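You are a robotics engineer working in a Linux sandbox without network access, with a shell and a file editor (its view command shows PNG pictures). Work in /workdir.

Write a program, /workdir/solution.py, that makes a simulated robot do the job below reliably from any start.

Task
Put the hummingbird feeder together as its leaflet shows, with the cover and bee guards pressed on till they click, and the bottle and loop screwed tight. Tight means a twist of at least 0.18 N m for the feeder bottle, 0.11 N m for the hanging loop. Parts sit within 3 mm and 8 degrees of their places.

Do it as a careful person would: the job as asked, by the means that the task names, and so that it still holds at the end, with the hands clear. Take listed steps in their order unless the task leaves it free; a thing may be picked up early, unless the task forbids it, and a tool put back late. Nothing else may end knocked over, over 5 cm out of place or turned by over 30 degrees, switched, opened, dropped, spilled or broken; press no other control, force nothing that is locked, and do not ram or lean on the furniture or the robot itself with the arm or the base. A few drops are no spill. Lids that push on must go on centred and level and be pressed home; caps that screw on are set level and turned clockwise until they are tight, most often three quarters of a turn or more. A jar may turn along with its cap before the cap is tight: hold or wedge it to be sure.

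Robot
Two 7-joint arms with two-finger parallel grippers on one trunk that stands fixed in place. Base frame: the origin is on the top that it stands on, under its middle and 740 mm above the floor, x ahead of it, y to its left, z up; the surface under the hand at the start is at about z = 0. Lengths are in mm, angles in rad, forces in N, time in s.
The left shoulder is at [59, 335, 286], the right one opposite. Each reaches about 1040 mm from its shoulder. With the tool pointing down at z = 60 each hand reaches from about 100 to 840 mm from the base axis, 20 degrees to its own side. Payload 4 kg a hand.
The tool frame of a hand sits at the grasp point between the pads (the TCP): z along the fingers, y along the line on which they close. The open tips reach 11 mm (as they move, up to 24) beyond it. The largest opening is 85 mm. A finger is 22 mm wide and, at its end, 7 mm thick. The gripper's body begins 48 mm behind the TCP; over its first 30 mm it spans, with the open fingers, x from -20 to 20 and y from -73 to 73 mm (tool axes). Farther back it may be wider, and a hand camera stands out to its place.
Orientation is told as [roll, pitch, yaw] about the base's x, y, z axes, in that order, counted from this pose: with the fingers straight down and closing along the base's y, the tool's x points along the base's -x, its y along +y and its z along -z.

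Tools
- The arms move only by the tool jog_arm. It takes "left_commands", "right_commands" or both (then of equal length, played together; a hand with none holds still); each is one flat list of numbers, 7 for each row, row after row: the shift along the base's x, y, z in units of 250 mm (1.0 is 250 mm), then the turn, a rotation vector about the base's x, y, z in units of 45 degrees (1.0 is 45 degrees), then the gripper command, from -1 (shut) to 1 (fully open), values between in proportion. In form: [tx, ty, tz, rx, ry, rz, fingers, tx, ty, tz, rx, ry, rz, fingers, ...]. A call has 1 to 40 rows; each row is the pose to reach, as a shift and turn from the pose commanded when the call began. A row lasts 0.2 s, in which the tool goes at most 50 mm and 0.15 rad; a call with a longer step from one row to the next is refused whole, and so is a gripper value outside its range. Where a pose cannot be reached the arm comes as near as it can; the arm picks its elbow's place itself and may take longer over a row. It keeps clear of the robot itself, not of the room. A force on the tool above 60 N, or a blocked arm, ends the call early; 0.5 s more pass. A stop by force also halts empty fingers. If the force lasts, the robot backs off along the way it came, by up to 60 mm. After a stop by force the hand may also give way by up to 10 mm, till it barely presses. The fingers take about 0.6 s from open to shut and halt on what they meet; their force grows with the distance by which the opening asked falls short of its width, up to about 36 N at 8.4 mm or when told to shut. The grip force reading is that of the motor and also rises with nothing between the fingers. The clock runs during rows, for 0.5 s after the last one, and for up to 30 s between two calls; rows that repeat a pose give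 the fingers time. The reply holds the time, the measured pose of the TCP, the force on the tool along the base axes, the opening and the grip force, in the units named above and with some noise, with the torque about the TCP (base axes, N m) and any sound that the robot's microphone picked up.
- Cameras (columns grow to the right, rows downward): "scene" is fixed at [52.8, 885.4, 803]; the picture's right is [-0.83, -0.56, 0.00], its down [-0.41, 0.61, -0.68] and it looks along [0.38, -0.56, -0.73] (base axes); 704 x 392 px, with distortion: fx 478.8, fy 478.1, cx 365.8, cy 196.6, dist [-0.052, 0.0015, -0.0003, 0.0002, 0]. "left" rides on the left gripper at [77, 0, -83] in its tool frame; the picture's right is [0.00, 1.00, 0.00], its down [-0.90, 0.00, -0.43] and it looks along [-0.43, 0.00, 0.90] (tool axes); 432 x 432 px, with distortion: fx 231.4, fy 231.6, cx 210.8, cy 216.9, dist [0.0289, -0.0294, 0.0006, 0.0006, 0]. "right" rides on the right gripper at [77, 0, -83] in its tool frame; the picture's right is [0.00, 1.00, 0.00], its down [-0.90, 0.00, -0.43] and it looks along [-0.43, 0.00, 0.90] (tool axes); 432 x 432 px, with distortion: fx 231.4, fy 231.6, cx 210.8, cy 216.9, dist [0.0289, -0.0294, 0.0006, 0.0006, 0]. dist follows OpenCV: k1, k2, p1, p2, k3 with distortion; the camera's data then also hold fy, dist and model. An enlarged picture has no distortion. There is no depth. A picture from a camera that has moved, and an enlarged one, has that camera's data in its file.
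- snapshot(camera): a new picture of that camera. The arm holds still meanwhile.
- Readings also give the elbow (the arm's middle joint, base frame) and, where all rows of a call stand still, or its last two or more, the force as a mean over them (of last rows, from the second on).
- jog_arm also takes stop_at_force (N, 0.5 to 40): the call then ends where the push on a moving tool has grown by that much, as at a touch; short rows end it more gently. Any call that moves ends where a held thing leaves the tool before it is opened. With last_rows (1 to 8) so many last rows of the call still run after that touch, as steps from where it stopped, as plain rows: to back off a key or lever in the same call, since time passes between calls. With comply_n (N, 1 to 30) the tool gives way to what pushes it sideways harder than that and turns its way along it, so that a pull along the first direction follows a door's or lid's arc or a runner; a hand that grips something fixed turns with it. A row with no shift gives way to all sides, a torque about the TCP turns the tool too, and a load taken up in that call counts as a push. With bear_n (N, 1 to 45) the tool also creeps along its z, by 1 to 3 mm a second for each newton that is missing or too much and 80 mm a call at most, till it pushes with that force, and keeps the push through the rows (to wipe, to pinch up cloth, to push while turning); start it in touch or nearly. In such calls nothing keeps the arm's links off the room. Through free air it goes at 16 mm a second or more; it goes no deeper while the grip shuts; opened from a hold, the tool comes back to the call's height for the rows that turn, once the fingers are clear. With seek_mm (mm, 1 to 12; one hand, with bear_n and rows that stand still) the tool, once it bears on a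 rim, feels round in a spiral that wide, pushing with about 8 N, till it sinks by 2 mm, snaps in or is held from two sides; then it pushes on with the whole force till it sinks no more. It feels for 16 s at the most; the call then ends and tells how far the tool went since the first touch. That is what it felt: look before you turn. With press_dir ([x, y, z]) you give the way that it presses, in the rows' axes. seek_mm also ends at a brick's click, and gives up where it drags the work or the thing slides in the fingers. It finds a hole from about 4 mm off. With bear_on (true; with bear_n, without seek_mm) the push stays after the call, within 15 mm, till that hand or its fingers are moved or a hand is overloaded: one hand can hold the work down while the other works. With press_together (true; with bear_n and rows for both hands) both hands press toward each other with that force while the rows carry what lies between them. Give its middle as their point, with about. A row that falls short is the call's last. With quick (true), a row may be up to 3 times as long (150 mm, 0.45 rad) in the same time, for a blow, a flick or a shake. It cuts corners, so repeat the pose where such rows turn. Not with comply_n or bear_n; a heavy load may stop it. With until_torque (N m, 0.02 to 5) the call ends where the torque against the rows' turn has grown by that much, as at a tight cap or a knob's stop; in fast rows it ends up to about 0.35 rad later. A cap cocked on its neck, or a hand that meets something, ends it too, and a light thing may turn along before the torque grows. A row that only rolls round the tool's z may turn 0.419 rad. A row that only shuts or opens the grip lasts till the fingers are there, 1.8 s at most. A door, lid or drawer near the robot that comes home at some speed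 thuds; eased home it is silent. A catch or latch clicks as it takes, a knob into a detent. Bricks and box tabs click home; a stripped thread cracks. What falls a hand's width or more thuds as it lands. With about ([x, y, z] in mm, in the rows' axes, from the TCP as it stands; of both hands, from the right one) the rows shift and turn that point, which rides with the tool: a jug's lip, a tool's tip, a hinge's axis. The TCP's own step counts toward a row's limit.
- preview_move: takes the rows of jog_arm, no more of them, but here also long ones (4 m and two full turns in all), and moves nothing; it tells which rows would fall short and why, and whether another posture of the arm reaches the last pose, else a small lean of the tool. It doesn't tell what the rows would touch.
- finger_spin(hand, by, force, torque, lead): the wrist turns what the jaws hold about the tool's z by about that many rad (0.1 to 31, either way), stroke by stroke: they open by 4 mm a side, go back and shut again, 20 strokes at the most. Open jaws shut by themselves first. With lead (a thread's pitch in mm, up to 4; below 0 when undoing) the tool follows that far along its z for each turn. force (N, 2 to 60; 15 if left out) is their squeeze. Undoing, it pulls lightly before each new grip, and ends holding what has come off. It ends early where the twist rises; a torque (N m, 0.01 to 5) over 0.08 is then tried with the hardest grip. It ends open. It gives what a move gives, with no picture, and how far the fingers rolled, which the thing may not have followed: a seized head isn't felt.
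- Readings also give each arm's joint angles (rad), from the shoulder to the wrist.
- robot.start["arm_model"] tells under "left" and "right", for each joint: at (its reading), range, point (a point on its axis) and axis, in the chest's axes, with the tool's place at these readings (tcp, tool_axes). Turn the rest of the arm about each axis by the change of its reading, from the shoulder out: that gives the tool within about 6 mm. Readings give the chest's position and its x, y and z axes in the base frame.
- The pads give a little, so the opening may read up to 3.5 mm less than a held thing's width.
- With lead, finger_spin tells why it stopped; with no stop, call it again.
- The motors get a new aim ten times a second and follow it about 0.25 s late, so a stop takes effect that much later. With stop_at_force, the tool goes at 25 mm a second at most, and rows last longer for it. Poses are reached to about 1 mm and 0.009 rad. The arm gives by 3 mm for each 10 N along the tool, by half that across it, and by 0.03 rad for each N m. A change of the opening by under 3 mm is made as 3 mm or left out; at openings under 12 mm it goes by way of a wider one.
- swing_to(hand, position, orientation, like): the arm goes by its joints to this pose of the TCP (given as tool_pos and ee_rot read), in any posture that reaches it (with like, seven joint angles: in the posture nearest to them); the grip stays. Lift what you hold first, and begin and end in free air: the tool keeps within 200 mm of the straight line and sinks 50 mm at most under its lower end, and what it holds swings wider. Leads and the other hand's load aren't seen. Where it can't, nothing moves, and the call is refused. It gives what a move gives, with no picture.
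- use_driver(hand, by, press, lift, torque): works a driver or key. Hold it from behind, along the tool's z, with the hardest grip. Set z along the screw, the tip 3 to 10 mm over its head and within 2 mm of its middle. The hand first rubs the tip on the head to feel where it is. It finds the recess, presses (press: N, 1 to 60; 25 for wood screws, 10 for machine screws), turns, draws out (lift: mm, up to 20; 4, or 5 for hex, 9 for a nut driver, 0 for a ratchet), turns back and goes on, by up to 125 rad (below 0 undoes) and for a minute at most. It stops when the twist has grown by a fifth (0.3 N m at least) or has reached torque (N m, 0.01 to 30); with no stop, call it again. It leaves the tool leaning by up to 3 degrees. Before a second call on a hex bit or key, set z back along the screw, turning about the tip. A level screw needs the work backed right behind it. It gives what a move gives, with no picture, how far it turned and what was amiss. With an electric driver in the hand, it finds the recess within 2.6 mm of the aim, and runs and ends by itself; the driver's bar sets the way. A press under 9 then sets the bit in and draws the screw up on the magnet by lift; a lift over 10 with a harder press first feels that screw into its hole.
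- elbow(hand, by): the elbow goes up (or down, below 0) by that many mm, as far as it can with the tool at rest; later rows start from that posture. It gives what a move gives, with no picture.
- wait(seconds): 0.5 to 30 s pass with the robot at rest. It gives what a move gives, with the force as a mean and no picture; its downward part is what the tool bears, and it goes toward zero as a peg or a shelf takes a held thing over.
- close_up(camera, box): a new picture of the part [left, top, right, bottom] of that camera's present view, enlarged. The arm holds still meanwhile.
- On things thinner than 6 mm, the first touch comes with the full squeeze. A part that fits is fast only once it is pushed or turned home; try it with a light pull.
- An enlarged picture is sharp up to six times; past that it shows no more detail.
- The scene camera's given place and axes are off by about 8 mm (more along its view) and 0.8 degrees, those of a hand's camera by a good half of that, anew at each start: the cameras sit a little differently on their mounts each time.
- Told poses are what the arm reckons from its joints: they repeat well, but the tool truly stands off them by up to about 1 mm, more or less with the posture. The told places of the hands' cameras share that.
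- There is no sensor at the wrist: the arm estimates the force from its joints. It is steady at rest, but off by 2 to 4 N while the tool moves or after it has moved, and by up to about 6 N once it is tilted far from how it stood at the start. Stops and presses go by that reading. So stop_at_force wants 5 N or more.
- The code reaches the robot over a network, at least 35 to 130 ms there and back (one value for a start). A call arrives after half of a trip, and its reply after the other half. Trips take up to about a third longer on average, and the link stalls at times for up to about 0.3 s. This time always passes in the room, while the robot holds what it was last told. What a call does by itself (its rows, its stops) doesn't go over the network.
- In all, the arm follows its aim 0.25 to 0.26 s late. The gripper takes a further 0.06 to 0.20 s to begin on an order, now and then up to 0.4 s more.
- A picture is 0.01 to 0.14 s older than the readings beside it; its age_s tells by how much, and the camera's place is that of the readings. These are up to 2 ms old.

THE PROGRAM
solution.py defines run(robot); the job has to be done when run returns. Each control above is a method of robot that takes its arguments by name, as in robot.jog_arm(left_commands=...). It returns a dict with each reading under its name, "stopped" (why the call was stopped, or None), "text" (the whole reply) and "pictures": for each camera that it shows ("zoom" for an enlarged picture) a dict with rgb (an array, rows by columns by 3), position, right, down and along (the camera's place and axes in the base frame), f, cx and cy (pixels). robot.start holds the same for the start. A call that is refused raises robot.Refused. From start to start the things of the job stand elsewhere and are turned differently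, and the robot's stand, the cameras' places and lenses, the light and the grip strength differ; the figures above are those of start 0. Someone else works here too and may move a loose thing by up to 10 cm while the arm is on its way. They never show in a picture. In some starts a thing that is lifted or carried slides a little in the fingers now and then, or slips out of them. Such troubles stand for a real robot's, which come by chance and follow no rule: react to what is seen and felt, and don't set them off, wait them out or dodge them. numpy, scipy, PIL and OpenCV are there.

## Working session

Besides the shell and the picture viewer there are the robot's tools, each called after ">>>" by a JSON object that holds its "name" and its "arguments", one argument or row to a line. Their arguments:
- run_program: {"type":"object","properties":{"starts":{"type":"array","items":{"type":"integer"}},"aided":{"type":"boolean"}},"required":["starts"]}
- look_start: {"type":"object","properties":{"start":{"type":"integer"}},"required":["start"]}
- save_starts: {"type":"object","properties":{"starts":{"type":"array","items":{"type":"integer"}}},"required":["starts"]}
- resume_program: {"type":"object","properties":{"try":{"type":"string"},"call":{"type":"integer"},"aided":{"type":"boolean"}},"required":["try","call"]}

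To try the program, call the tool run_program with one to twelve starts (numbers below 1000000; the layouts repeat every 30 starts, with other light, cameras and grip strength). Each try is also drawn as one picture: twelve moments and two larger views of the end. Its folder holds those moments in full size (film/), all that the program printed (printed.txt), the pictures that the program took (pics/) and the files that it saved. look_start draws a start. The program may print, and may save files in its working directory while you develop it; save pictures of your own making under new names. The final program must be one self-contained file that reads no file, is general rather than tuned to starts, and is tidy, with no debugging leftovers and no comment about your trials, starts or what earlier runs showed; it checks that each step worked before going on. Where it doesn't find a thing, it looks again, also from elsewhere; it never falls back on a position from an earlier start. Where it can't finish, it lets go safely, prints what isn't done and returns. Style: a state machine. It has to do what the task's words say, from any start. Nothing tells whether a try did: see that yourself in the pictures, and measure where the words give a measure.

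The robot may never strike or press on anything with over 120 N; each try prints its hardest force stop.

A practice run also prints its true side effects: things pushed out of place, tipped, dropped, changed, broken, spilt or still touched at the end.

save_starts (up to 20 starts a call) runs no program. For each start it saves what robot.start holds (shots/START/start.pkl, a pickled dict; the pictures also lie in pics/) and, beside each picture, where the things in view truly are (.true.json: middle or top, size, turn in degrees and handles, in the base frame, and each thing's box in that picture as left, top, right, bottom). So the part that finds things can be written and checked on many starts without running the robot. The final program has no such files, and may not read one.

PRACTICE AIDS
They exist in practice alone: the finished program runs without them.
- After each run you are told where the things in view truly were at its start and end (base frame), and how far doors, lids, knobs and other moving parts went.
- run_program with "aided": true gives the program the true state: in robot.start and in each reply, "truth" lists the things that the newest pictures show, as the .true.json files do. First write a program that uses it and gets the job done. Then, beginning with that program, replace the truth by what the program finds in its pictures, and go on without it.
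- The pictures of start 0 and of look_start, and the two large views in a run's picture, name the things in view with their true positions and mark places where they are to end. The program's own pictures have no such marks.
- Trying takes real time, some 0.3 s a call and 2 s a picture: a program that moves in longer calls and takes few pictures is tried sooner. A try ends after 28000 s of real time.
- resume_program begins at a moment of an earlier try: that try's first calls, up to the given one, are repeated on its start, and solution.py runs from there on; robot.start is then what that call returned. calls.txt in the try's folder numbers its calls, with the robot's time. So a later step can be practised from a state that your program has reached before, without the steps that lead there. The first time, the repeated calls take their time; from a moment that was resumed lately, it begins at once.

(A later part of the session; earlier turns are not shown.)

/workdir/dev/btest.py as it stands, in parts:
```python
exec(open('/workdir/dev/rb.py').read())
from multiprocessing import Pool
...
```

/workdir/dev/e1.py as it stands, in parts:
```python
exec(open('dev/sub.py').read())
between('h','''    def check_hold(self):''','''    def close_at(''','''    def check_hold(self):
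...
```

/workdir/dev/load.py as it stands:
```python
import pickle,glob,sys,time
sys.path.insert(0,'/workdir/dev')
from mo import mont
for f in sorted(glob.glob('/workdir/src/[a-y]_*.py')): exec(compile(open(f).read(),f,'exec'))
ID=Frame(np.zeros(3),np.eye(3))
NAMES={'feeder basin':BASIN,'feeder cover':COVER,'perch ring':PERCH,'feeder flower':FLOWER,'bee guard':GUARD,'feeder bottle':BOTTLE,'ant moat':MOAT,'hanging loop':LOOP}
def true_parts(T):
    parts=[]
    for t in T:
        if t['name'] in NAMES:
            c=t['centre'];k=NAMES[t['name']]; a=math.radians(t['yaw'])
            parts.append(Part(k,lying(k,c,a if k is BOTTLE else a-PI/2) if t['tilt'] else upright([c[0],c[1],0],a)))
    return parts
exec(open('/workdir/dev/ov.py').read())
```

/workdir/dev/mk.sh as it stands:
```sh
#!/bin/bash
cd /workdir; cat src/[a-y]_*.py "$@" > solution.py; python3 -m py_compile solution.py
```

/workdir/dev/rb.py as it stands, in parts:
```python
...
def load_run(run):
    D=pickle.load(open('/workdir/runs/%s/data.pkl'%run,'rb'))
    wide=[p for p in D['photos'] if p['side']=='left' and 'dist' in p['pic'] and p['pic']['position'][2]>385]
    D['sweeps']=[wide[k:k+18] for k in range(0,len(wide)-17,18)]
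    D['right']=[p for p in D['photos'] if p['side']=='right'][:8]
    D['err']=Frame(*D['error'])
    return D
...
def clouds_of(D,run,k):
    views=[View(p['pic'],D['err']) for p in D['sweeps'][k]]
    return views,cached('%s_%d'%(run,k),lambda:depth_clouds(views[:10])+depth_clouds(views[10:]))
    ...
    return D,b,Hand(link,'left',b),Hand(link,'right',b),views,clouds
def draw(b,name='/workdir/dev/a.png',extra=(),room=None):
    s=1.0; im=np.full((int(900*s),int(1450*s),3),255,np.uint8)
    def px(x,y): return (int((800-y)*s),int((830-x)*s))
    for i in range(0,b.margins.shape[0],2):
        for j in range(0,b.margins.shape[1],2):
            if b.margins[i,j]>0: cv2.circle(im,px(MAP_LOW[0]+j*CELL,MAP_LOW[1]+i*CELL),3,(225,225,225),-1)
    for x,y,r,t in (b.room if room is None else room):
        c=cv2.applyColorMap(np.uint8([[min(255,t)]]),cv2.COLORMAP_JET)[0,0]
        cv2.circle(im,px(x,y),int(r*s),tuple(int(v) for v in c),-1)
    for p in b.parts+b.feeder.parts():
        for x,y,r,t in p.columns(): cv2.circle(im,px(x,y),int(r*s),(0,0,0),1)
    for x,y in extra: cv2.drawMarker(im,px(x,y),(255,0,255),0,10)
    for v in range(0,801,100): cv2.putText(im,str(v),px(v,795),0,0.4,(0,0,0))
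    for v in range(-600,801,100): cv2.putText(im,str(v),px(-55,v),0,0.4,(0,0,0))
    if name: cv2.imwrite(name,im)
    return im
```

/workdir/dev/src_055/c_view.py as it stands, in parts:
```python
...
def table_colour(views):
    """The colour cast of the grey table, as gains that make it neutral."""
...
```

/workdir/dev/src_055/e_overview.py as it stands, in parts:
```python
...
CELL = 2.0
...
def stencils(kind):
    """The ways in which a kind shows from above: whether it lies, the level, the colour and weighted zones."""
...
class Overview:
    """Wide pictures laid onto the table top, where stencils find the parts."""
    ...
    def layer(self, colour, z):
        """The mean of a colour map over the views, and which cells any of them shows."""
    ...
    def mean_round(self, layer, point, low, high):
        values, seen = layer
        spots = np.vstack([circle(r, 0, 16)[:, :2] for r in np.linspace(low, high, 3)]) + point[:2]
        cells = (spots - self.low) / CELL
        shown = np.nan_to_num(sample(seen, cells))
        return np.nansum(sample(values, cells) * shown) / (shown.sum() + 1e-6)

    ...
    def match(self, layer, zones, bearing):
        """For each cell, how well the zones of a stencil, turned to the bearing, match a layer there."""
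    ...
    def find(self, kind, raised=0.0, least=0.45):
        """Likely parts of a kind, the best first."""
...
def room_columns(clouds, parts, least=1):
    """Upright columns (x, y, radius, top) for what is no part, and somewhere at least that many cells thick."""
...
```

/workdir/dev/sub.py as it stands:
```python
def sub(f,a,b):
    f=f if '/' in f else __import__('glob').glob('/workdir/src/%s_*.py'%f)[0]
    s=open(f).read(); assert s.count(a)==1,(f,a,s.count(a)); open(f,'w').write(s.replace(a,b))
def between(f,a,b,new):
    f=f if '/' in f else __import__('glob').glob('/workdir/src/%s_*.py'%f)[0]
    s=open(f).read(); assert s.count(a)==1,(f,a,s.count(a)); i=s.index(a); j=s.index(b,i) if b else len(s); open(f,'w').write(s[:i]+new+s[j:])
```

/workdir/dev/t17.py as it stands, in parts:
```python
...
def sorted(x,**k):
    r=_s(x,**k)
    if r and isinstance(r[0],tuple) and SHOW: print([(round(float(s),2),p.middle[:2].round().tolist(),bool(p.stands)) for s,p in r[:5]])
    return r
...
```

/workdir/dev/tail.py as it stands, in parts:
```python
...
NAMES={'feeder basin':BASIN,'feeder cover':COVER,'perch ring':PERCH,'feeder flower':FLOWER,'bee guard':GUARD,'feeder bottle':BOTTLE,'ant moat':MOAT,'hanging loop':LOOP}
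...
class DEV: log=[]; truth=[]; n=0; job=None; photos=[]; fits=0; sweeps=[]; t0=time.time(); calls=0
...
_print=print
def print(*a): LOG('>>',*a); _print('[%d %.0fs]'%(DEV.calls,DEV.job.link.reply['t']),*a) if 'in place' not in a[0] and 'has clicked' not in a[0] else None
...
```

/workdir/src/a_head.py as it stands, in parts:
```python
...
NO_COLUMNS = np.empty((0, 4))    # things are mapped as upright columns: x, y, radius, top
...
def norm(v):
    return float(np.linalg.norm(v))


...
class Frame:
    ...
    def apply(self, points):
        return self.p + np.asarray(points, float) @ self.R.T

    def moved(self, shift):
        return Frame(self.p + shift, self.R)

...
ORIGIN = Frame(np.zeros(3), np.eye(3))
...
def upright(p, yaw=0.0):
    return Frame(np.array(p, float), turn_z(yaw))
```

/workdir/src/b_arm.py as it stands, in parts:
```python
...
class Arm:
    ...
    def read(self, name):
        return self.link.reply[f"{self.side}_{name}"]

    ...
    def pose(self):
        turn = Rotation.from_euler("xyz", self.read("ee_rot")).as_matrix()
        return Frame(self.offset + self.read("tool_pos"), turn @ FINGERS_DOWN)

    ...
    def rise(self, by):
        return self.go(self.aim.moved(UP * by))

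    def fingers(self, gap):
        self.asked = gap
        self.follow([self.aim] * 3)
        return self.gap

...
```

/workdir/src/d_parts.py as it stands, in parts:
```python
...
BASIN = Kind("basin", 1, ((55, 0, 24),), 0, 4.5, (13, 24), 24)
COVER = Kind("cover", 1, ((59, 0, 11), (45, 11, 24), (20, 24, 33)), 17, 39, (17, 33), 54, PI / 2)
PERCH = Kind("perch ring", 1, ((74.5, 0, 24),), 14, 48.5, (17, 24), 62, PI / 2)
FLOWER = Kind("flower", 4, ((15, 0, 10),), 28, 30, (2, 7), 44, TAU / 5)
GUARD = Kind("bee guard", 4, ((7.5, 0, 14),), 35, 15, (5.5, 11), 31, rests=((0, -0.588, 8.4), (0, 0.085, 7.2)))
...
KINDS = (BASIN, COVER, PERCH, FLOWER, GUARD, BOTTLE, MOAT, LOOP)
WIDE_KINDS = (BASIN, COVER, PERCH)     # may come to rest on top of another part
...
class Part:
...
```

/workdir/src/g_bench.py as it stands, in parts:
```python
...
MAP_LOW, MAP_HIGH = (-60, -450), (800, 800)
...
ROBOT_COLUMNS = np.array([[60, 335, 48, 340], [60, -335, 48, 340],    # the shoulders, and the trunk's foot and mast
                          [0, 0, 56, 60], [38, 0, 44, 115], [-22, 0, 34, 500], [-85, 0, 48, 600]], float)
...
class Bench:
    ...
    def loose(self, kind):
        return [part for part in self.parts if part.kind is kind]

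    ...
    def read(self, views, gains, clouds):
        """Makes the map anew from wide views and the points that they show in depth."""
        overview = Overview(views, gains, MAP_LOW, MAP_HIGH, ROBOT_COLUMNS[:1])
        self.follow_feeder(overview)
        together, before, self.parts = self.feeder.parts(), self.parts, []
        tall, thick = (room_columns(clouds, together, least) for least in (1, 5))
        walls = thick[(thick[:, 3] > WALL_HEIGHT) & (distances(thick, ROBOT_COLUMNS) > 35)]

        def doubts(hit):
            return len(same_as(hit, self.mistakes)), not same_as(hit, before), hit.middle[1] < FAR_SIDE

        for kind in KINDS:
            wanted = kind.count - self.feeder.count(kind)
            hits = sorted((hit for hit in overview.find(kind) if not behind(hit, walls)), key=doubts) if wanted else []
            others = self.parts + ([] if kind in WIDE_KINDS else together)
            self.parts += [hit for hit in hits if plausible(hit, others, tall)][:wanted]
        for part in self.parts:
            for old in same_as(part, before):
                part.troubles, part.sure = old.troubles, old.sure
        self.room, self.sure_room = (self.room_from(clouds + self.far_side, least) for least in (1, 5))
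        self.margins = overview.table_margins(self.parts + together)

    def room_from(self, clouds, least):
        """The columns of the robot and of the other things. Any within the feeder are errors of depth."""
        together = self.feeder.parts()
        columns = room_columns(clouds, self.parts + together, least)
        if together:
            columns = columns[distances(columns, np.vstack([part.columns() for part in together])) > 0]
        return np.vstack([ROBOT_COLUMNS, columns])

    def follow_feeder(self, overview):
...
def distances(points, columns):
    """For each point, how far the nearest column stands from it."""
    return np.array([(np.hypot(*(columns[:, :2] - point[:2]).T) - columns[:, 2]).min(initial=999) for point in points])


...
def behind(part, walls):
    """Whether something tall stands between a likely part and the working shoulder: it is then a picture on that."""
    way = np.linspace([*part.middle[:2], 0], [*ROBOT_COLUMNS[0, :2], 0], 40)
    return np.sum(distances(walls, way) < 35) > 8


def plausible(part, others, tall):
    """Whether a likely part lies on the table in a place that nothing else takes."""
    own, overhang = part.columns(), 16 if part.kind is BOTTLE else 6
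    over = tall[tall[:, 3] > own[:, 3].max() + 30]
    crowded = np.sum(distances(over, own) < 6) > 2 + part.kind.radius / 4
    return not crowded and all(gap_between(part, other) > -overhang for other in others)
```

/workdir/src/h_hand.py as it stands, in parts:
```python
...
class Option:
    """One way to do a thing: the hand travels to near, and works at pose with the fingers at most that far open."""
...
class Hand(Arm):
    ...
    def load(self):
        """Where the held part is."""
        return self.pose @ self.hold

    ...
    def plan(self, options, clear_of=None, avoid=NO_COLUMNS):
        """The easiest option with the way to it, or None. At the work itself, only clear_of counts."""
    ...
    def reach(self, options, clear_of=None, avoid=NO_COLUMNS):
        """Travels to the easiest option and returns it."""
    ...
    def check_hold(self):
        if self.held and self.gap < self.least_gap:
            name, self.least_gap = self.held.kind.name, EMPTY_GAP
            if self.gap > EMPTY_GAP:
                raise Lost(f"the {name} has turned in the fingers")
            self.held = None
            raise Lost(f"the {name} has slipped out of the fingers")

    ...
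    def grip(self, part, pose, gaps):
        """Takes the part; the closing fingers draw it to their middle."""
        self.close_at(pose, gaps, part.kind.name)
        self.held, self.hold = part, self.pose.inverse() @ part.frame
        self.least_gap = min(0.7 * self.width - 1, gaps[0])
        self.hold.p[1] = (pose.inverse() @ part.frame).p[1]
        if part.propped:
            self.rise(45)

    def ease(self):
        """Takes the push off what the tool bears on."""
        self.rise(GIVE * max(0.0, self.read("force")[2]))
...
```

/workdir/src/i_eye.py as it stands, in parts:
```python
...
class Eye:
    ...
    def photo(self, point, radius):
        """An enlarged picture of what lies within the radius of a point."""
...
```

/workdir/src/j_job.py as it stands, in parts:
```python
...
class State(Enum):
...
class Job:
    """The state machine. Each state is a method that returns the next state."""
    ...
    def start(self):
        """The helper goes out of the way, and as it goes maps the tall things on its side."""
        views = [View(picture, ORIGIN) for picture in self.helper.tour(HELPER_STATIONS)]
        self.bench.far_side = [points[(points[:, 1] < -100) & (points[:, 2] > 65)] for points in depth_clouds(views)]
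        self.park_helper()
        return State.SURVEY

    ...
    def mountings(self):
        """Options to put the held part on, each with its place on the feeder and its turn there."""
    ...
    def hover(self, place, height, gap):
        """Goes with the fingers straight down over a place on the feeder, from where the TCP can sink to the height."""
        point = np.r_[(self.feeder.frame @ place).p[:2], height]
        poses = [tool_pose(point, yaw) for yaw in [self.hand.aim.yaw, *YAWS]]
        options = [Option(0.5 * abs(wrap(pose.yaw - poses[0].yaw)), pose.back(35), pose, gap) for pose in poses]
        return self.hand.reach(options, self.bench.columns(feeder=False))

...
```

```bash
cd /workdir; cat > dev/wtest.py <<'E'
exec(open('/workdir/dev/rb.py').read())
CASES=[('058_start0',1,BASIN,(417,486),None),('058_start2',-1,PERCH,(461,56),(388,85)),('058_start9',-1,COVER,(342,479),(494,16)),('058_start12',-1,COVER,(390,469),(390,143)),('058_start23',-1,PERCH,(498,204),(445,151))]
ims=[]
for run,k,kind,at,site in CASES:
    D=load_run(run); k%=len(D['sweeps']); views,clouds=clouds_of(D,run,k); gains=table_colour(views)
    ov=Overview(views,gains,MAP_LOW,MAP_HIGH,ROBOT_COLUMNS[:1]); row=[]
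    together=[Part(kk,upright([*site,kk.seat])) for kk in KINDS[:KINDS.index(kind)]] if site else []
    tall=room_columns(clouds,together,1)
    for raised in (0,12,24,36):
        _,z,colour,zones=stencils(kind)[0]; L=ov.layer(colour,raised+z); sc=ov.match(L,zones,0)
        c,r=((np.array(at)-MAP_LOW)/CELL).astype(int); w=sc[r-12:r+13,c-12:c+13]
        hits=ov.find(kind,raised,0.15); near=[(i,h) for i,h in enumerate(hits) if norm(h.frame.p[:2]-at)<30]
        print(run,kind.name,raised,'raw %.2f'%w.max(),'rank',[(i,plausible(h,[],tall),(h.frame.p[:2]-at)) for i,h in near],len(hits),'grey %.2f'%ov.mean_round(ov.layer('grey',0),np.array(at),kind.radius+10,kind.radius+22),'dark %.2f'%(ov.mean_round(ov.layer('value',raised+24),np.array(at),0,9)/ov.mean_round(ov.layer('value',raised+24),np.array(at),22,40)))
        row.append(cv2.resize(np.uint8(255*L[0][r-60:r+60,c-60:c+60]),(240,240)))
    ims.append(np.hstack(row))
cv2.imwrite('dev/a.png',np.vstack(ims))
E
python dev/wtest.py
```

```text
058_start0 basin 0 raw 0.98 rank [(0, False, array([-1.,  0.]))] 7 grey 0.82 dark 1.15
058_start0 basin 12 raw 0.98 rank [(0, False, array([-1.,  0.]))] 8 grey 0.82 dark 1.16
058_start0 basin 24 raw 0.93 rank [(0, False, array([-3.,  2.]))] 10 grey 0.82 dark 1.16
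058_start0 basin 36 raw 0.82 rank [(0, False, array([-3.,  0.]))] 9 grey 0.82 dark 1.16
058_start2 perch ring 0 raw 0.50 rank [(0, False, array([-7.,  0.]))] 1 grey 0.76 dark 0.87
058_start2 perch ring 12 raw 0.54 rank [(0, False, array([-9.,  2.]))] 1 grey 0.76 dark 0.96
058_start2 perch ring 24 raw 0.46 rank [(0, False, array([-11.,   4.]))] 2 grey 0.76 dark 0.97
058_start2 perch ring 36 raw 0.41 rank [(0, False, array([ 1., -2.]))] 3 grey 0.76 dark 0.96
058_start9 cover 0 raw 0.78 rank [(0, False, array([2., 7.]))] 2 grey 0.79 dark 0.63
058_start9 cover 12 raw 0.81 rank [(0, False, array([2., 7.]))] 2 grey 0.79 dark 0.61
058_start9 cover 24 raw 0.81 rank [(1, False, array([4., 7.]))] 3 grey 0.79 dark 0.55
058_start9 cover 36 raw 0.78 rank [] 2 grey 0.79 dark 0.48
058_start12 cover 0 raw 0.86 rank [(0, False, array([4., 3.]))] 2 grey 0.88 dark 0.63
058_start12 cover 12 raw 0.90 rank [(0, False, array([4., 5.]))] 1 grey 0.88 dark 0.54
058_start12 cover 24 raw 0.89 rank [(0, False, array([4., 5.]))] 1 grey 0.88 dark 0.43
058_start12 cover 36 raw 0.85 rank [(0, False, array([4., 5.]))] 1 grey 0.88 dark 0.40
058_start23 perch ring 0 raw 0.52 rank [(0, False, array([-2., -8.]))] 1 grey 0.76 dark 0.88
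058_start23 perch ring 12 raw 0.60 rank [(0, False, array([-4., -6.]))] 1 grey 0.76 dark 0.91
058_start23 perch ring 24 raw 0.54 rank [(0, False, array([-4., -6.]))] 1 grey 0.76 dark 0.93
058_start23 perch ring 36 raw 0.42 rank [(0, False, array([ 0., -2.]))] 1 grey 0.76 dark 0.90
```

View /workdir/dev/a.png

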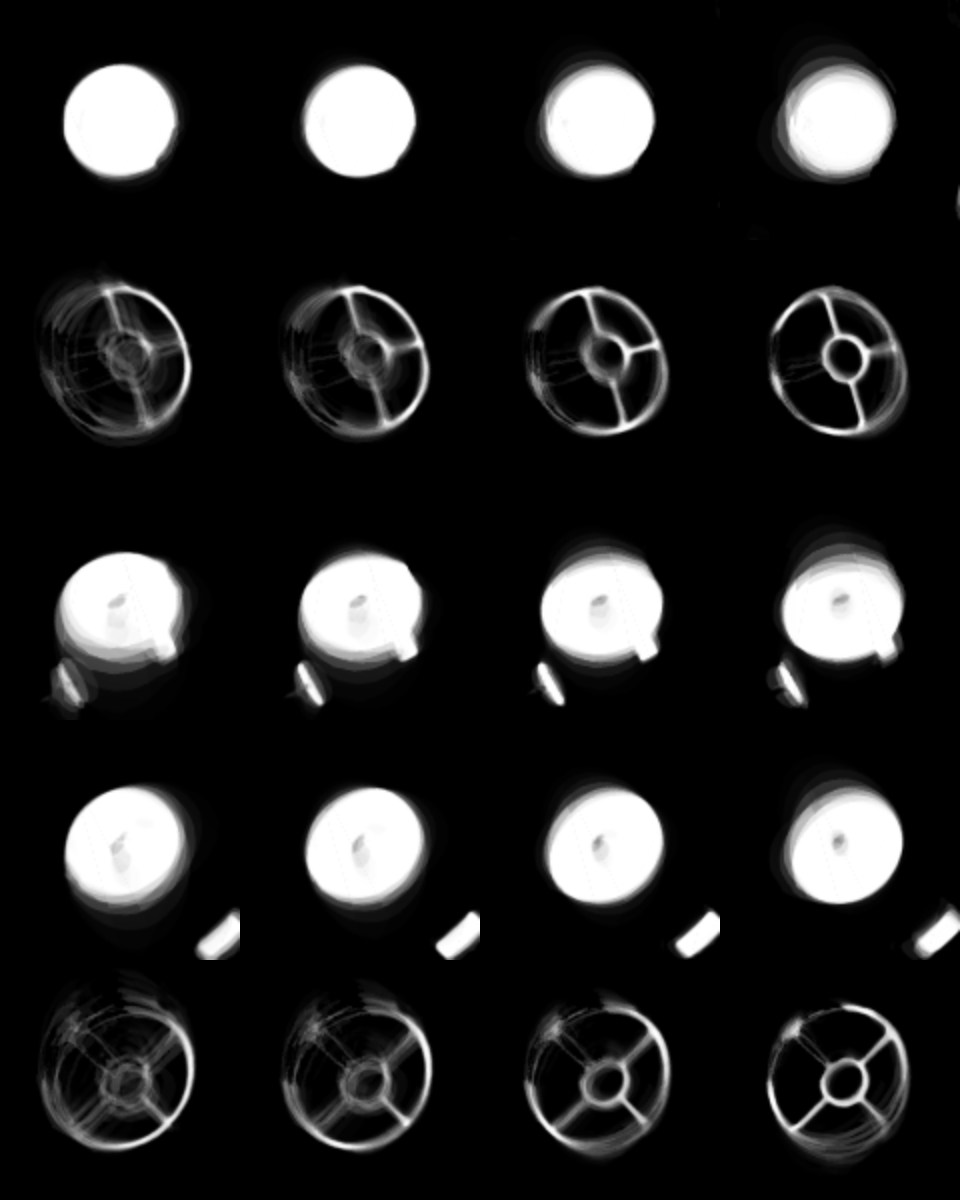

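```bash
cd /workdir; python - <<'E'
exec(open('dev/sub.py').read())
sub('g','''    over = tall[tall[:, 3] > own[:, 3].max() + 30]
''','''    over = tall[tall[:, 3] > own[:, 3].max() + (85 if part.kind in WIDE_KINDS else 30)]
''')
sub('g','''        """The columns of the robot and of the other things. Any within the feeder are errors of depth."""
        together = self.feeder.parts()
        columns = room_columns(clouds, self.parts + together, least)
        if together:
            columns = columns[distances(columns, np.vstack([part.columns() for part in together])) > 0]
        return np.vstack([ROBOT_COLUMNS, columns])
''','''        """The columns of the robot and of the other things. Any over a wide part are its own or errors of depth."""
        parts = self.parts + self.feeder.parts()
        columns = room_columns(clouds, parts, least)
        wide = np.vstack([NO_COLUMNS] + [part.columns() for part in parts if part.kind in WIDE_KINDS])
        return np.vstack([ROBOT_COLUMNS, columns[distances(columns, wide) > 4]])
''')
sub('g','''            hits = sorted((hit for hit in overview.find(kind) if not behind(hit, walls)), key=doubts) if wanted else []
''','''            hits = overview.find(kind, least=0.3 if kind is PERCH else 0.45) if wanted else []
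            hits = sorted((hit for hit in hits if not behind(hit, walls)), key=doubts)
''')
E
dev/mk.sh dev/tail.py dev/tail_w.py
```

```text
(no output)
```

>>> {"name": "run_program", "arguments": {
  "starts": [0,2,9,12,23],
  "aided": true
}}

```text
start 0: the program ran to its end; ended at 1088 s after 727 calls; force stops 0; side effects: feeder bottle on the floor; picture: runs/059_start0/film.png
truly, at the start (base frame, mm): feeder basin middle [289.0, 342.0, 12.0], turned -92.0 degrees; perch ring middle [263.0, 168.0, 12.0], turned -84.0 degrees; feeder flower middle [351.0, 486.0, 5.0], turned -149.0 degrees; feeder flower middle [408.0, 285.0, 5.0], turned -116.0 degrees; feeder flower middle [521.0, 35.0, 5.0], turned 140.0 degrees; feeder flower middle [542.0, 130.0, 5.0], turned 59.0 degrees; ant moat middle [479.0, 519.0, 11.0], turned -110.0 degrees; feeder cover middle [196.0, 485.0, 17.0], turned -93.0 degrees; bee guard middle [406.0, 542.0, 7.0], turned 133.0 degrees; bee guard middle [406.0, 386.0, 7.0], turned -103.0 degrees; bee guard middle [496.0, 330.0, 7.0], turned 160.0 degrees; bee guard middle [382.0, 170.0, 7.0], turned -14.0 degrees; feeder bottle middle [407.0, 631.0, 28.0], turned 27.0 degrees; hanging loop middle [461.0, 219.0, 10.0], turned 10.0 degrees; feeder leaflet middle [634.0, 460.0, 133.0], turned -90.0 degrees; sealing ring middle [385.0, -20.0, 5.0], turned -90.0 degrees
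truly, at the end (base frame, mm): feeder basin middle [438.0, 93.0, 12.0], turned -138.0 degrees; perch ring middle [439.0, 94.0, 26.0], turned 179.0 degrees; feeder flower middle [351.0, 486.0, 5.0], turned -149.0 degrees; feeder flower middle [408.0, 285.0, 5.0], turned -116.0 degrees; feeder flower middle [521.0, 35.0, 5.0], turned 140.0 degrees; feeder flower middle [505.0, 107.0, 5.0], turned 143.0 degrees; ant moat middle [479.0, 519.0, 11.0], turned -110.0 degrees; feeder cover middle [438.0, 93.0, 34.0], turned -180.0 degrees; bee guard middle [406.0, 542.0, 7.0], turned 133.0 degrees; bee guard middle [405.0, 386.0, 7.0], turned -103.0 degrees; bee guard middle [496.0, 330.0, 7.0], turned 160.0 degrees; bee guard middle [382.0, 170.0, 7.0], turned -14.0 degrees; hanging loop middle [450.0, 223.0, 8.0], turned -4.0 degrees; sealing ring middle [385.0, -20.0, 5.0], turned -90.0 degrees; salad oil bottle middle [770.0, 30.0, 259.0], turned 170.0 degrees; medium fountain tier middle [410.0, -120.0, 14.0], turned -90.0 degrees
truly, parts that move: spinner crank turns from 0 (shut) to 360 (open) degrees: 0 at the start, 0 to 0 on the way, 0 at the end
  DROP basin on bottle off 37 [([468.0, 601.0, 12.0], 0)]
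[117 160s] lay_basin: the basin has slipped out of the fingers
  DROP cover on feeder off 79 [([494.0, 156.0, 30.0], 14)]
[190 270s] mount: the cover has slipped out of the fingers
  DROP cover on bee guard off 40 [([447.0, 377.0, 21.0], 4)]
[302 445s] mount: the cover has slipped out of the fingers
  DROP perch ring on feeder off 82 [([506.0, 168.0, 32.0], 16)]
[441 637s] mount: the perch ring has slipped out of the fingers
[552 811s] fetch: the fingers did not get a good hold of the perch ring
[555 812s] fetch: the perch ring is not where it was
  DROP perch ring on flower off 56 [([559.0, 79.0, 27.0], 12)]
[610 903s] mount: the perch ring has slipped out of the fingers
[727 1088s] not done: flower, bee guard, bottle, ant moat, hanging loop

start 2: the program ran to its end; ended at 1131 s after 740 calls; force stops 0; side effects: none; picture: runs/059_start2/film.png
truly, at the start (base frame, mm): feeder basin middle [284.0, 186.0, 12.0], turned -97.0 degrees; perch ring middle [194.0, -33.0, 12.0], turned -90.0 degrees; feeder flower middle [358.0, 337.0, 5.0], turned 18.0 degrees; feeder flower middle [476.0, -23.0, 5.0], turned 132.0 degrees; feeder flower middle [184.0, 225.0, 5.0], turned 88.0 degrees; feeder flower middle [442.0, -116.0, 5.0], turned 60.0 degrees; ant moat middle [394.0, 202.0, 11.0], turned 162.0 degrees; feeder cover middle [215.0, 354.0, 17.0], turned -153.0 degrees; bee guard middle [338.0, -107.0, 7.0], turned -94.0 degrees; bee guard middle [464.0, 321.0, 7.0], turned 158.0 degrees; bee guard middle [538.0, -24.0, 7.0], turned 177.0 degrees; bee guard middle [445.0, -222.0, 7.0], turned 35.0 degrees; feeder bottle middle [398.0, 416.0, 28.0], turned 3.0 degrees; hanging loop middle [383.0, 39.0, 10.0], turned -147.0 degrees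; feeder leaflet middle [634.0, 260.0, 133.0], turned -90.0 degrees; salad oil bottle middle [770.0, -170.0, 259.0], turned 170.0 degrees
truly, at the end (base frame, mm): feeder basin middle [389.0, 87.0, 12.0], turned -98.0 degrees; perch ring middle [389.0, 87.0, 26.0], turned -105.0 degrees; feeder flower middle [359.0, 338.0, 5.0], turned 19.0 degrees; feeder flower middle [476.0, -23.0, 5.0], turned 132.0 degrees; feeder flower middle [184.0, 225.0, 5.0], turned 88.0 degrees; feeder flower middle [437.0, -138.0, 5.0], turned 69.0 degrees; ant moat middle [395.0, 202.0, 11.0], turned 161.0 degrees; feeder cover middle [389.0, 87.0, 34.0], turned 165.0 degrees; bee guard middle [338.0, -107.0, 7.0], turned -94.0 degrees; bee guard middle [464.0, 321.0, 7.0], turned 158.0 degrees; bee guard middle [538.0, -24.0, 7.0], turned 177.0 degrees; bee guard middle [445.0, -222.0, 7.0], turned 35.0 degrees; feeder bottle middle [398.0, 416.0, 28.0], turned 3.0 degrees; hanging loop middle [465.0, 252.0, 8.0], turned -26.0 degrees; feeder leaflet middle [634.0, 260.0, 133.0], turned -90.0 degrees; topping cup middle [360.0, -595.0, 17.0], turned -90.0 degrees
truly, parts that move: spinner crank turns from 0 (shut) to 360 (open) degrees: 0 at the start, 0 to 0 on the way, 0 at the end
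  DROP basin on flower off 42 [([432.0, -93.0, 18.0], 8)]
[133 190s] lay_basin: the basin has slipped out of the fingers
[186 281s] fetch: the basin has slipped out of the fingers
[311 478s] mount: the cover has slipped out of the fingers
  DROP cover on perch ring off 41 [([242.0, -32.0, 29.0], 13)]
[368 563s] mount: the cover has slipped out of the fingers
  DROP perch ring on feeder off 90 [([450.0, 55.0, 37.0], 21)]
[510 762s] mount: the perch ring has slipped out of the fingers
  DROP perch ring on flower off 78 [([368.0, 262.0, 28.0], 5)]
[622 944s] mount: the perch ring has slipped out of the fingers
[740 1131s] not done: flower, bee guard, bottle, ant moat, hanging loop

start 9: the program ran to its end; ended at 1127 s after 734 calls; force stops 0; side effects: none; picture: runs/059_start9/film.png
truly, at the start (base frame, mm): feeder basin middle [236.0, 313.0, 12.0], turned -117.0 degrees; perch ring middle [182.0, 116.0, 12.0], turned -137.0 degrees; feeder flower middle [471.0, 58.0, 5.0], turned 162.0 degrees; feeder flower middle [443.0, 2.0, 5.0], turned 106.0 degrees; feeder flower middle [382.0, 251.0, 5.0], turned 96.0 degrees; feeder flower middle [342.0, 158.0, 5.0], turned -61.0 degrees; ant moat middle [418.0, 440.0, 11.0], turned -114.0 degrees; feeder cover middle [131.0, 507.0, 17.0], turned 79.0 degrees; bee guard middle [399.0, 97.0, 7.0], turned 120.0 degrees; bee guard middle [350.0, 403.0, 7.0], turned 121.0 degrees; bee guard middle [371.0, -10.0, 7.0], turned -134.0 degrees; bee guard middle [336.0, 88.0, 7.0], turned -58.0 degrees; feeder bottle middle [304.0, 507.0, 28.0], turned 153.0 degrees; hanging loop middle [328.0, 592.0, 10.0], turned 94.0 degrees; sealing ring middle [335.0, -70.0, 5.0], turned -90.0 degrees; feeder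 leaflet middle [584.0, 410.0, 133.0], turned -90.0 degrees
truly, at the end (base frame, mm): feeder basin middle [346.0, 195.0, 12.0], turned -110.0 degrees; perch ring middle [346.0, 196.0, 26.0], turned -118.0 degrees; feeder flower middle [471.0, 58.0, 5.0], turned 162.0 degrees; feeder flower middle [443.0, 2.0, 5.0], turned 106.0 degrees; feeder flower middle [500.0, 126.0, 5.0], turned 96.0 degrees; feeder flower middle [372.0, 333.0, 5.0], turned -48.0 degrees; ant moat middle [418.0, 440.0, 11.0], turned -114.0 degrees; feeder cover middle [346.0, 195.0, 34.0], turned -30.0 degrees; bee guard middle [399.0, 98.0, 7.0], turned 120.0 degrees; bee guard middle [350.0, 403.0, 7.0], turned 121.0 degrees; bee guard middle [371.0, -10.0, 7.0], turned -134.0 degrees; bee guard middle [333.0, 90.0, 7.0], turned -56.0 degrees; feeder bottle middle [302.0, 502.0, 27.0], turned -117.0 degrees; hanging loop middle [319.0, 587.0, 10.0], turned 97.0 degrees; feeder leaflet middle [584.0, 410.0, 133.0], turned -90.0 degrees; sealing ring middle [335.0, -70.0, 5.0], turned -90.0 degrees
truly, parts that move: spinner crank turns from 0 (shut) to 360 (open) degrees: 0 at the start, 0 to 0 on the way, 0 at the end
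  DROP basin on ant moat off 48 [([406.0, 451.0, 48.0], 22)]
[147 211s] lay_basin: the basin has slipped out of the fingers
  DROP cover on feeder off 88 [([389.0, 119.0, 30.0], 13)]
[276 421s] mount: the cover has slipped out of the fingers
  DROP cover on hanging loop off 46 [([353.0, 581.0, 24.0], 8)]
[393 606s] mount: the cover has slipped out of the fingers
  DROP perch ring on feeder off 11 [([353.0, 194.0, 43.0], 25)]
[540 822s] mount: the perch ring has slipped out of the fingers
  DROP perch ring on bee guard off 73 [([270.0, 38.0, 19.0], 5)]
[654 1006s] mount: the perch ring has slipped out of the fingers
[707 1093s] fetch: the left hand finds no clear pose within reach
[734 1126s] not done: flower, bee guard, bottle, ant moat, hanging loop

start 12: the program ran to its end; ended at 1052 s after 705 calls; force stops 0; side effects: none; picture: runs/059_start12/film.png
truly, at the start (base frame, mm): feeder basin middle [310.0, 202.0, 12.0], turned -87.0 degrees; perch ring middle [160.0, 36.0, 12.0], turned -165.0 degrees; feeder flower middle [406.0, 123.0, 5.0], turned -4.0 degrees; feeder flower middle [376.0, 385.0, 5.0], turned -97.0 degrees; feeder flower middle [513.0, -93.0, 5.0], turned -163.0 degrees; feeder flower middle [130.0, 218.0, 5.0], turned 126.0 degrees; ant moat middle [314.0, 533.0, 11.0], turned -58.0 degrees; feeder cover middle [261.0, 399.0, 17.0], turned 12.0 degrees; bee guard middle [465.0, 273.0, 7.0], turned 95.0 degrees; bee guard middle [473.0, 211.0, 7.0], turned 113.0 degrees; bee guard middle [347.0, 293.0, 7.0], turned -122.0 degrees; bee guard middle [505.0, 157.0, 7.0], turned 144.0 degrees; feeder bottle middle [440.0, 519.0, 28.0], turned -133.0 degrees; hanging loop middle [169.0, 283.0, 10.0], turned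 90.0 degrees; sealing ring middle [385.0, -120.0, 5.0], turned -90.0 degrees; feeder leaflet middle [634.0, 360.0, 133.0], turned -90.0 degrees
truly, at the end (base frame, mm): feeder basin middle [388.0, 136.0, 12.0], turned -48.0 degrees; perch ring middle [388.0, 135.0, 26.0], turned -150.0 degrees; feeder flower middle [293.0, -3.0, 5.0], turned -36.0 degrees; feeder flower middle [377.0, 384.0, 5.0], turned -98.0 degrees; feeder flower middle [513.0, -93.0, 5.0], turned -163.0 degrees; feeder flower middle [130.0, 218.0, 5.0], turned 126.0 degrees; ant moat middle [314.0, 533.0, 11.0], turned -58.0 degrees; feeder cover middle [388.0, 136.0, 34.0], turned -60.0 degrees; bee guard middle [466.0, 273.0, 7.0], turned 95.0 degrees; bee guard middle [473.0, 211.0, 7.0], turned 113.0 degrees; bee guard middle [361.0, 407.0, 7.0], turned 52.0 degrees; bee guard middle [505.0, 157.0, 7.0], turned 144.0 degrees; feeder bottle middle [440.0, 519.0, 28.0], turned -133.0 degrees; hanging loop middle [169.0, 283.0, 10.0], turned 90.0 degrees; feeder leaflet middle [634.0, 360.0, 133.0], turned -90.0 degrees; sealing ring middle [385.0, -120.0, 5.0], turned -90.0 degrees
truly, parts that move: spinner crank turns from 0 (shut) to 360 (open) degrees: 0 at the start, 0 to 0 on the way, 0 at the end
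  DROP basin on bee guard off 52 [([384.0, 258.0, 12.0], 0)]
[132 179s] lay_basin: the basin has slipped out of the fingers
  DROP cover on feeder off 10 [([319.0, 113.0, 31.0], 15)]
[209 292s] mount: the cover has slipped out of the fingers
  DROP cover on bee guard off 41 [([456.0, 233.0, 23.0], 6)]
[323 479s] mount: the cover has slipped out of the fingers
  DROP perch ring on feeder off 11 [([405.0, 136.0, 43.0], 24)]
[470 686s] mount: the perch ring has slipped out of the fingers
  DROP perch ring on bee guard off 73 [([488.0, 85.0, 27.0], 12)]
[585 865s] mount: the perch ring has slipped out of the fingers
[705 1052s] not done: flower, bee guard, bottle, ant moat, hanging loop

start 23: the program ran to its end; ended at 1189 s after 794 calls; force stops 0; side effects: none; picture: runs/059_start23/film.png
truly, at the start (base frame, mm): feeder basin middle [251.0, 413.0, 12.0], turned -95.0 degrees; perch ring middle [240.0, 198.0, 12.0], turned -15.0 degrees; feeder flower middle [394.0, 244.0, 5.0], turned -110.0 degrees; feeder flower middle [356.0, 482.0, 5.0], turned -171.0 degrees; feeder flower middle [547.0, 123.0, 5.0], turned 172.0 degrees; feeder flower middle [129.0, 456.0, 5.0], turned 174.0 degrees; ant moat middle [265.0, 661.0, 11.0], turned 71.0 degrees; feeder cover middle [133.0, 568.0, 17.0], turned -159.0 degrees; bee guard middle [250.0, 519.0, 7.0], turned -123.0 degrees; bee guard middle [411.0, 391.0, 7.0], turned -40.0 degrees; bee guard middle [416.0, 464.0, 7.0], turned -155.0 degrees; bee guard middle [345.0, 401.0, 7.0], turned -119.0 degrees; feeder bottle middle [385.0, 589.0, 28.0], turned 90.0 degrees; hanging loop middle [360.0, 343.0, 10.0], turned 76.0 degrees; feeder leaflet middle [589.0, 499.0, 133.0], turned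 -90.0 degrees; sealing ring middle [335.0, 30.0, 5.0], turned -90.0 degrees
truly, at the end (base frame, mm): feeder basin middle [439.0, 150.0, 12.0], turned -156.0 degrees; perch ring middle [441.0, 149.0, 26.0], turned -90.0 degrees; feeder flower middle [367.0, 208.0, 5.0], turned 131.0 degrees; feeder flower middle [355.0, 486.0, 5.0], turned -178.0 degrees; feeder flower middle [547.0, 123.0, 5.0], turned 172.0 degrees; feeder flower middle [129.0, 456.0, 5.0], turned 174.0 degrees; ant moat middle [265.0, 661.0, 11.0], turned 71.0 degrees; feeder cover middle [439.0, 150.0, 34.0], turned 90.0 degrees; bee guard middle [250.0, 519.0, 7.0], turned -123.0 degrees; bee guard middle [436.0, 371.0, 7.0], turned -46.0 degrees; bee guard middle [416.0, 464.0, 7.0], turned -155.0 degrees; bee guard middle [362.0, 375.0, 7.0], turned -133.0 degrees; feeder bottle middle [443.0, 590.0, 28.0], turned 1.0 degrees; hanging loop middle [359.0, 334.0, 10.0], turned 76.0 degrees; sealing ring middle [335.0, 30.0, 5.0], turned -90.0 degrees; fountain bowl middle [215.0, -35.0, 14.0], turned -90.0 degrees
truly, parts that move: spinner crank turns from 0 (shut) to 360 (open) degrees: 0 at the start, 0 to 0 on the way, 0 at the end; spinner basket turns from 0 (shut) to 360 (open) degrees: 0 at the start, 0 to 0 on the way, 0 at the end
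  DROP basin on hanging loop off 59 [([370.0, 419.0, 19.0], 10)]
[118 158s] lay_basin: the basin has slipped out of the fingers
  DROP cover on feeder off 71 [([389.0, 210.0, 30.0], 14)]
[247 356s] mount: the cover has slipped out of the fingers
  DROP cover on hanging loop off 49 [([354.0, 380.0, 24.0], 7)]
[360 528s] mount: the cover has slipped out of the fingers
  DROP perch ring on feeder off 69 [([490.0, 198.0, 38.0], 21)]
[503 722s] mount: the perch ring has slipped out of the fingers
[616 906s] fetch: the fingers did not get a good hold of the perch ring
[619 907s] fetch: the perch ring is not where it was
  DROP perch ring on bee guard off 58 [([292.0, 481.0, 17.0], 4)]
[673 1000s] mount: the perch ring has slipped out of the fingers
[794 1190s] not done: flower, bee guard, bottle, ant moat, hanging loop
```

```bash
cd /workdir; for r in 0:552 23:616; do f=runs/059_start${r%:*}/log.txt; n=$(grep -n "did not get a good hold of the perch" $f | head -1 | cut -d: -f1); sed -n "$((n-22)),$((n+6))p" $f | grep -v "map " | cut -c1-190; echo; done; n=$(grep -n "fetch: the basin has slipped" runs/059_start2/log.txt | cut -d: -f1); sed -n "$((n-14)),$((n))p" runs/059_start2/log.txt | cut -c1-190
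```

```text
== CHOOSE perch ring real 1063
== FETCH perch ring real 1063
  #541 t799 l jog 28  [228.2, 109.2, 162.9] F [0.1, 0.0, -0.5] g 62.0 J [ 0.8  0.2 -0.1  2.2  0.   0.8  0.6]
   reached left [228.  110.   38.1] twist -3.79 lean -0 cost 0.0
   fit #542.45 sup 0.92 len 1225 reach 8 [227.9 109.9   0. ] moved [-0.1 -0.1  0. ] yaw -30.0 0.2s
   located perch ring [227.9 109.9  12. ] yaw -30 up 1.0 T [228.0, 109.0, 12.0] d=[ 0.1 -0.9  0. ] yaw -120.0 tilt 0 z [0.0, 24.0]
  #544 t801 l jog 5  [228.7, 108.7, 163.0] F [0.4, 1.2, -1.0] g 62.0 J [ 0.7  0.2 -0.2  2.2  0.   0.8  1.1]
   reached left [227.9 109.9  38.1] twist -4.32 lean -0 cost 2.0
   fit #545.46 sup 0.91 len 1194 reach 8 [228.  109.8   0. ] moved [ 0.1 -0.2  0. ] yaw -30.0 0.2s
   located perch ring [228.  109.8  12. ] yaw -30 up 1.0 T [228.0, 109.0, 12.0] d=[-0.  -0.8  0. ] yaw -120.0 tilt 0 z [0.0, 24.0]
  #547 t802 l jog 1  [228.7, 108.7, 163.0] F [0.3, 1.1, -1.0] g 62.0 J [ 0.7  0.2 -0.2  2.2  0.   0.8  1.1]
   reached left [228.  109.8  38.1] twist -4.32 lean -0 cost 0.0
  #548 t803 l jog 3  [227.9, 109.4, 80.2] F [1.4, 0.9, -0.6] g 62.0 J [ 0.8  0.4 -0.2  2.4  0.1  0.4  1. ]
  #549 t806 l jog 15 st8 [228.7, 109.7, 38.0] F [1.0, 0.3, 1.9] g 62.0 J [ 0.8  0.5 -0.1  2.4  0.2  0.2  1. ]
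  #550 t808 l jog 3  [228.2, 109.1, 38.0] F [1.2, -0.2, 0.3] g 0.0 J [ 0.8  0.5 -0.1  2.4  0.2  0.2  1. ]
  #551 t810 l jog 3  [228.2, 109.1, 38.0] F [1.1, -0.1, 0.3] g 62.4 J [ 0.8  0.5 -0.1  2.4  0.2  0.2  1. ]
  #552 t811 l jog 3  [228.0, 109.1, 88.2] F [0.7, 0.7, -1.0] g 62.4 J [ 0.8  0.4 -0.2  2.3  0.1  0.4  1. ]
>> fetch: the fingers did not get a good hold of the perch ring
== RECOVER perch ring real 1097
== CHOOSE perch ring real 1097
== FETCH perch ring real 1097
  #554 t812 l jog 3  [228.0, 108.7, 162.7] F [0.6, 0.3, -1.1] g 62.4 J [ 0.7  0.2 -0.3  2.2  0.1  0.8  1.1]
   reached left [228.  109.8  38.1] twist -4.32 lean -0 cost 0.0
   fit #555.47 sup 0.07 len 89 reach 8 [238.2 112.7   0. ] moved [10.2  3.   0. ] yaw -13.2 0.2s

== CHOOSE perch ring real 1171
== FETCH perch ring real 1171
  #605 t894 l jog 32  [515.6, -17.3, 162.8] F [0.1, -0.3, 0.2] g 62.5 J [ 0.5  0.8 -0.2  1.2  0.2  1.2 -0.8]
   reached left [516.  -18.   38.1] twist -2.49 lean -0 cost 0.0
   fit #606.55 sup 0.98 len 1283 reach 8 [516.1 -18.4   0. ] moved [ 0.1 -0.4  0. ] yaw -29.8 0.3s
   located perch ring [516.1 -18.4  12. ] yaw -30 up 1.0 T [516.0, -17.0, 12.0] d=[-0.1  1.4  0. ] yaw -30.0 tilt 0 z [0.0, 24.0]
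  #608 t896 l jog 5  [516.0, -17.3, 162.9] F [1.0, -1.0, -0.1] g 62.5 J [ 0.5  0.8 -0.4  1.2  0.3  1.2 -0.3]
   reached left [516.1 -18.4  38.1] twist -3.01 lean -0 cost 2.0
   fit #609.56 sup 0.92 len 1212 reach 8 [516.  -18.2   0. ] moved [-0.1  0.2  0. ] yaw -29.7 0.3s
   located perch ring [516.  -18.2  12. ] yaw -30 up 1.0 T [516.0, -17.0, 12.0] d=[-0.   1.2  0. ] yaw -30.0 tilt 0 z [0.0, 24.0]
  #611 t896 l jog 1  [516.0, -17.4, 163.2] F [1.1, -1.0, -0.3] g 62.5 J [ 0.5  0.8 -0.4  1.2  0.3  1.2 -0.3]
   reached left [516.  -18.2  38.1] twist -3.01 lean -0 cost 0.0
  #612 t898 l jog 3  [516.1, -17.2, 80.2] F [0.5, 0.5, -2.0] g 62.5 J [ 0.5  0.9 -0.3  1.3  0.3  1.  -0.4]
  #613 t901 l jog 15 st8 [515.6, -17.5, 37.9] F [0.4, 0.0, 0.1] g 62.5 J [ 0.5  0.9 -0.3  1.3  0.3  0.9 -0.4]
  #614 t903 l jog 3  [515.9, -17.4, 38.2] F [0.7, 0.4, -1.9] g 4.4 J [ 0.5  0.9 -0.3  1.3  0.3  0.9 -0.4]
  #615 t904 l jog 3  [515.9, -17.4, 38.2] F [0.6, 0.5, -2.0] g 62.0 J [ 0.5  0.9 -0.3  1.3  0.3  0.9 -0.4]
  #616 t906 l jog 3  [516.0, -17.0, 88.7] F [0.3, 0.2, -1.8] g 62.0 J [ 0.5  0.9 -0.3  1.3  0.3  1.  -0.3]
>> fetch: the fingers did not get a good hold of the perch ring
== RECOVER perch ring real 1209
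== CHOOSE perch ring real 1209
== FETCH perch ring real 1209
  #618 t907 l jog 3  [515.5, -16.8, 163.2] F [0.1, -0.6, 0.8] g 62.0 J [ 0.5  0.8 -0.4  1.2  0.3  1.2 -0.3]
   reached left [516.  -18.2  38.1] twist -3.01 lean -0 cost 0.0
   fit #619.57 sup 0.06 len 74 reach 8 [513.6 -19.3   0. ] moved [-2.4 -1.2  0. ] yaw -51.8 0.4s

   fit #178.5 sup 0.93 len 314 reach 22 [432.7 -95.6   6.2] moved [  0.7   2.4 -13.8] yaw -0.1 0.0s
   fit #178.6 sup 0.94 len 315 reach 22 [432.7 -95.6   6.3] moved [  0.7   2.4 -10. ] yaw 1.1 0.0s
   fit #178.7 sup 0.94 len 315 reach 22 [432.7 -95.6   6.3] moved [  0.7   2.4 -10. ] yaw 0.5 0.0s
   fit #178.8 sup 0.92 len 310 reach 22 [432.7 -95.6   6.3] moved [  0.7   2.4 -10. ] yaw -0.9 0.0s
   fit #178.9 sup 0.93 len 314 reach 22 [432.7 -95.6   6.3] moved [  0.7   2.4 -10. ] yaw -1.3 0.0s
   fit #178.10 sup 0.94 len 315 reach 22 [432.7 -95.6   6.3] moved [  0.7   2.4 -10. ] yaw -0.1 0.0s
   located basin [432.3 -93.9  18.1] yaw 1 up 1.0 T [432.0, -93.0, 18.0] d=[-0.3  0.9 -0.1] yaw -113.0 tilt 8 z [-5.0, 41.0]
  #180 t271 l jog 4  [380.5, -102.0, 149.8] F [0.0, 0.5, -2.1] g 23.6 J [ 0.7  0.6 -0.3  1.6  0.2  0.9 -0.1]
   reached left [ 385.  -117.2   45.3] twist -3.25 lean 8 cost 0.0
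  #181 t273 l jog 3  [383.0, -110.7, 86.9] F [0.2, 0.9, -0.5] g 23.6 J [ 0.7  0.7 -0.3  1.6  0.3  0.7 -0.1]
  #182 t276 l jog 15 st8 [384.2, -117.0, 45.0] F [1.0, 0.4, 0.1] g 23.6 J [ 0.7  0.8 -0.3  1.6  0.3  0.6 -0.1]
  #183 t278 l jog 3  [384.8, -117.0, 47.2] F [0.0, 1.7, 4.3] g 4.0 J [ 0.7  0.8 -0.3  1.6  0.3  0.6 -0.1]
  #184 t279 l jog 2  [384.8, -116.8, 90.3] F [0.1, 1.2, -1.2] g 0.0 J [ 0.7  0.7 -0.3  1.6  0.3  0.7 -0.1] stopped in row 2 (left hand): the held thing left the tool; the commanded pose is n
  #186 t281 l jog 10  [180.7, 83.9, 89.4] F [-0.5, -0.1, -0.6] g 0.0 J [ 0.8  0.4 -0.3  2.4  0.2  0.5 -0.3]
>> fetch: the basin has slipped out of the fingers
```

```bash
cd /workdir; python - <<'E'
exec(open('dev/sub.py').read())
sub('h','''            self.rise(45)

''','''            self.rise(45)
            self.check_hold()

''')
E
cat > dev/tail_s.py <<'E'


# drop tests of flowers and guards over the feeder
import random
class H: n=0; rng=random.Random(1); kind=FLOWER
def drop(job):
    part,hand=job.part,job.hand; kind=part.kind; r=H.rng
    if kind is not H.kind or H.n>=4: return False
    H.n+=1
    o,_=hand.plan(job.mountings(),job.bench.columns(part,feeder=False))
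    way=(hand.pose.p-o.near.p)*[1,1,0]; back=r.uniform(0,45)
    q=o.near.moved(way/norm(way)*back); hand.reach([Option(0,q,q,kind.opening)]); at=hand.load.p-job.feeder.frame.p
    before=[t['centre'] for t in DEV.truth if NAMES.get(t['name']) is kind]
    hand.fingers(kind.opening); hand.held=None; hand.rise(90); job.bench.parts.remove(part)
    job.hover(ORIGIN,140,60); ph=job.eye.photo(job.feeder.frame.apply([0,0,30]),100); cv2.imwrite('drop_%d.jpg'%H.n,ph.view.rgb[...,::-1])
    f=job.feeder.frame.p
    _print('  DROP',kind.name,'from r %.0f'%norm(at[:2]),[('r %.0f z %.0f tilt %d'%(norm(np.subtract(t['centre'],f)[:2]),t['centre'][2],t['tilt'])) for t in DEV.truth if NAMES.get(t['name']) is kind and all(norm(np.subtract(t['centre'],p.middle))>8 for p in job.bench.loose(kind))])
    return True
_mount=Job.mount
Job.mount=lambda job: (State.FINISH if H.n>=4 else State.CHOOSE) if drop(job) else _mount(job)
_run0=run
def run(robot):
    s=int(robot.start['pictures']['scene']['rgb'].sum()); H.rng=random.Random(s)
    b=[t['centre'] for t in robot.start['truth'] if t['name']=='feeder basin'][0]
    H.kind=FLOWER if int(b[0]) in (289,284,295) else GUARD
    _run0(robot)
E
dev/mk.sh dev/tail.py dev/tail_s.py
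```

```text
(no output)
```

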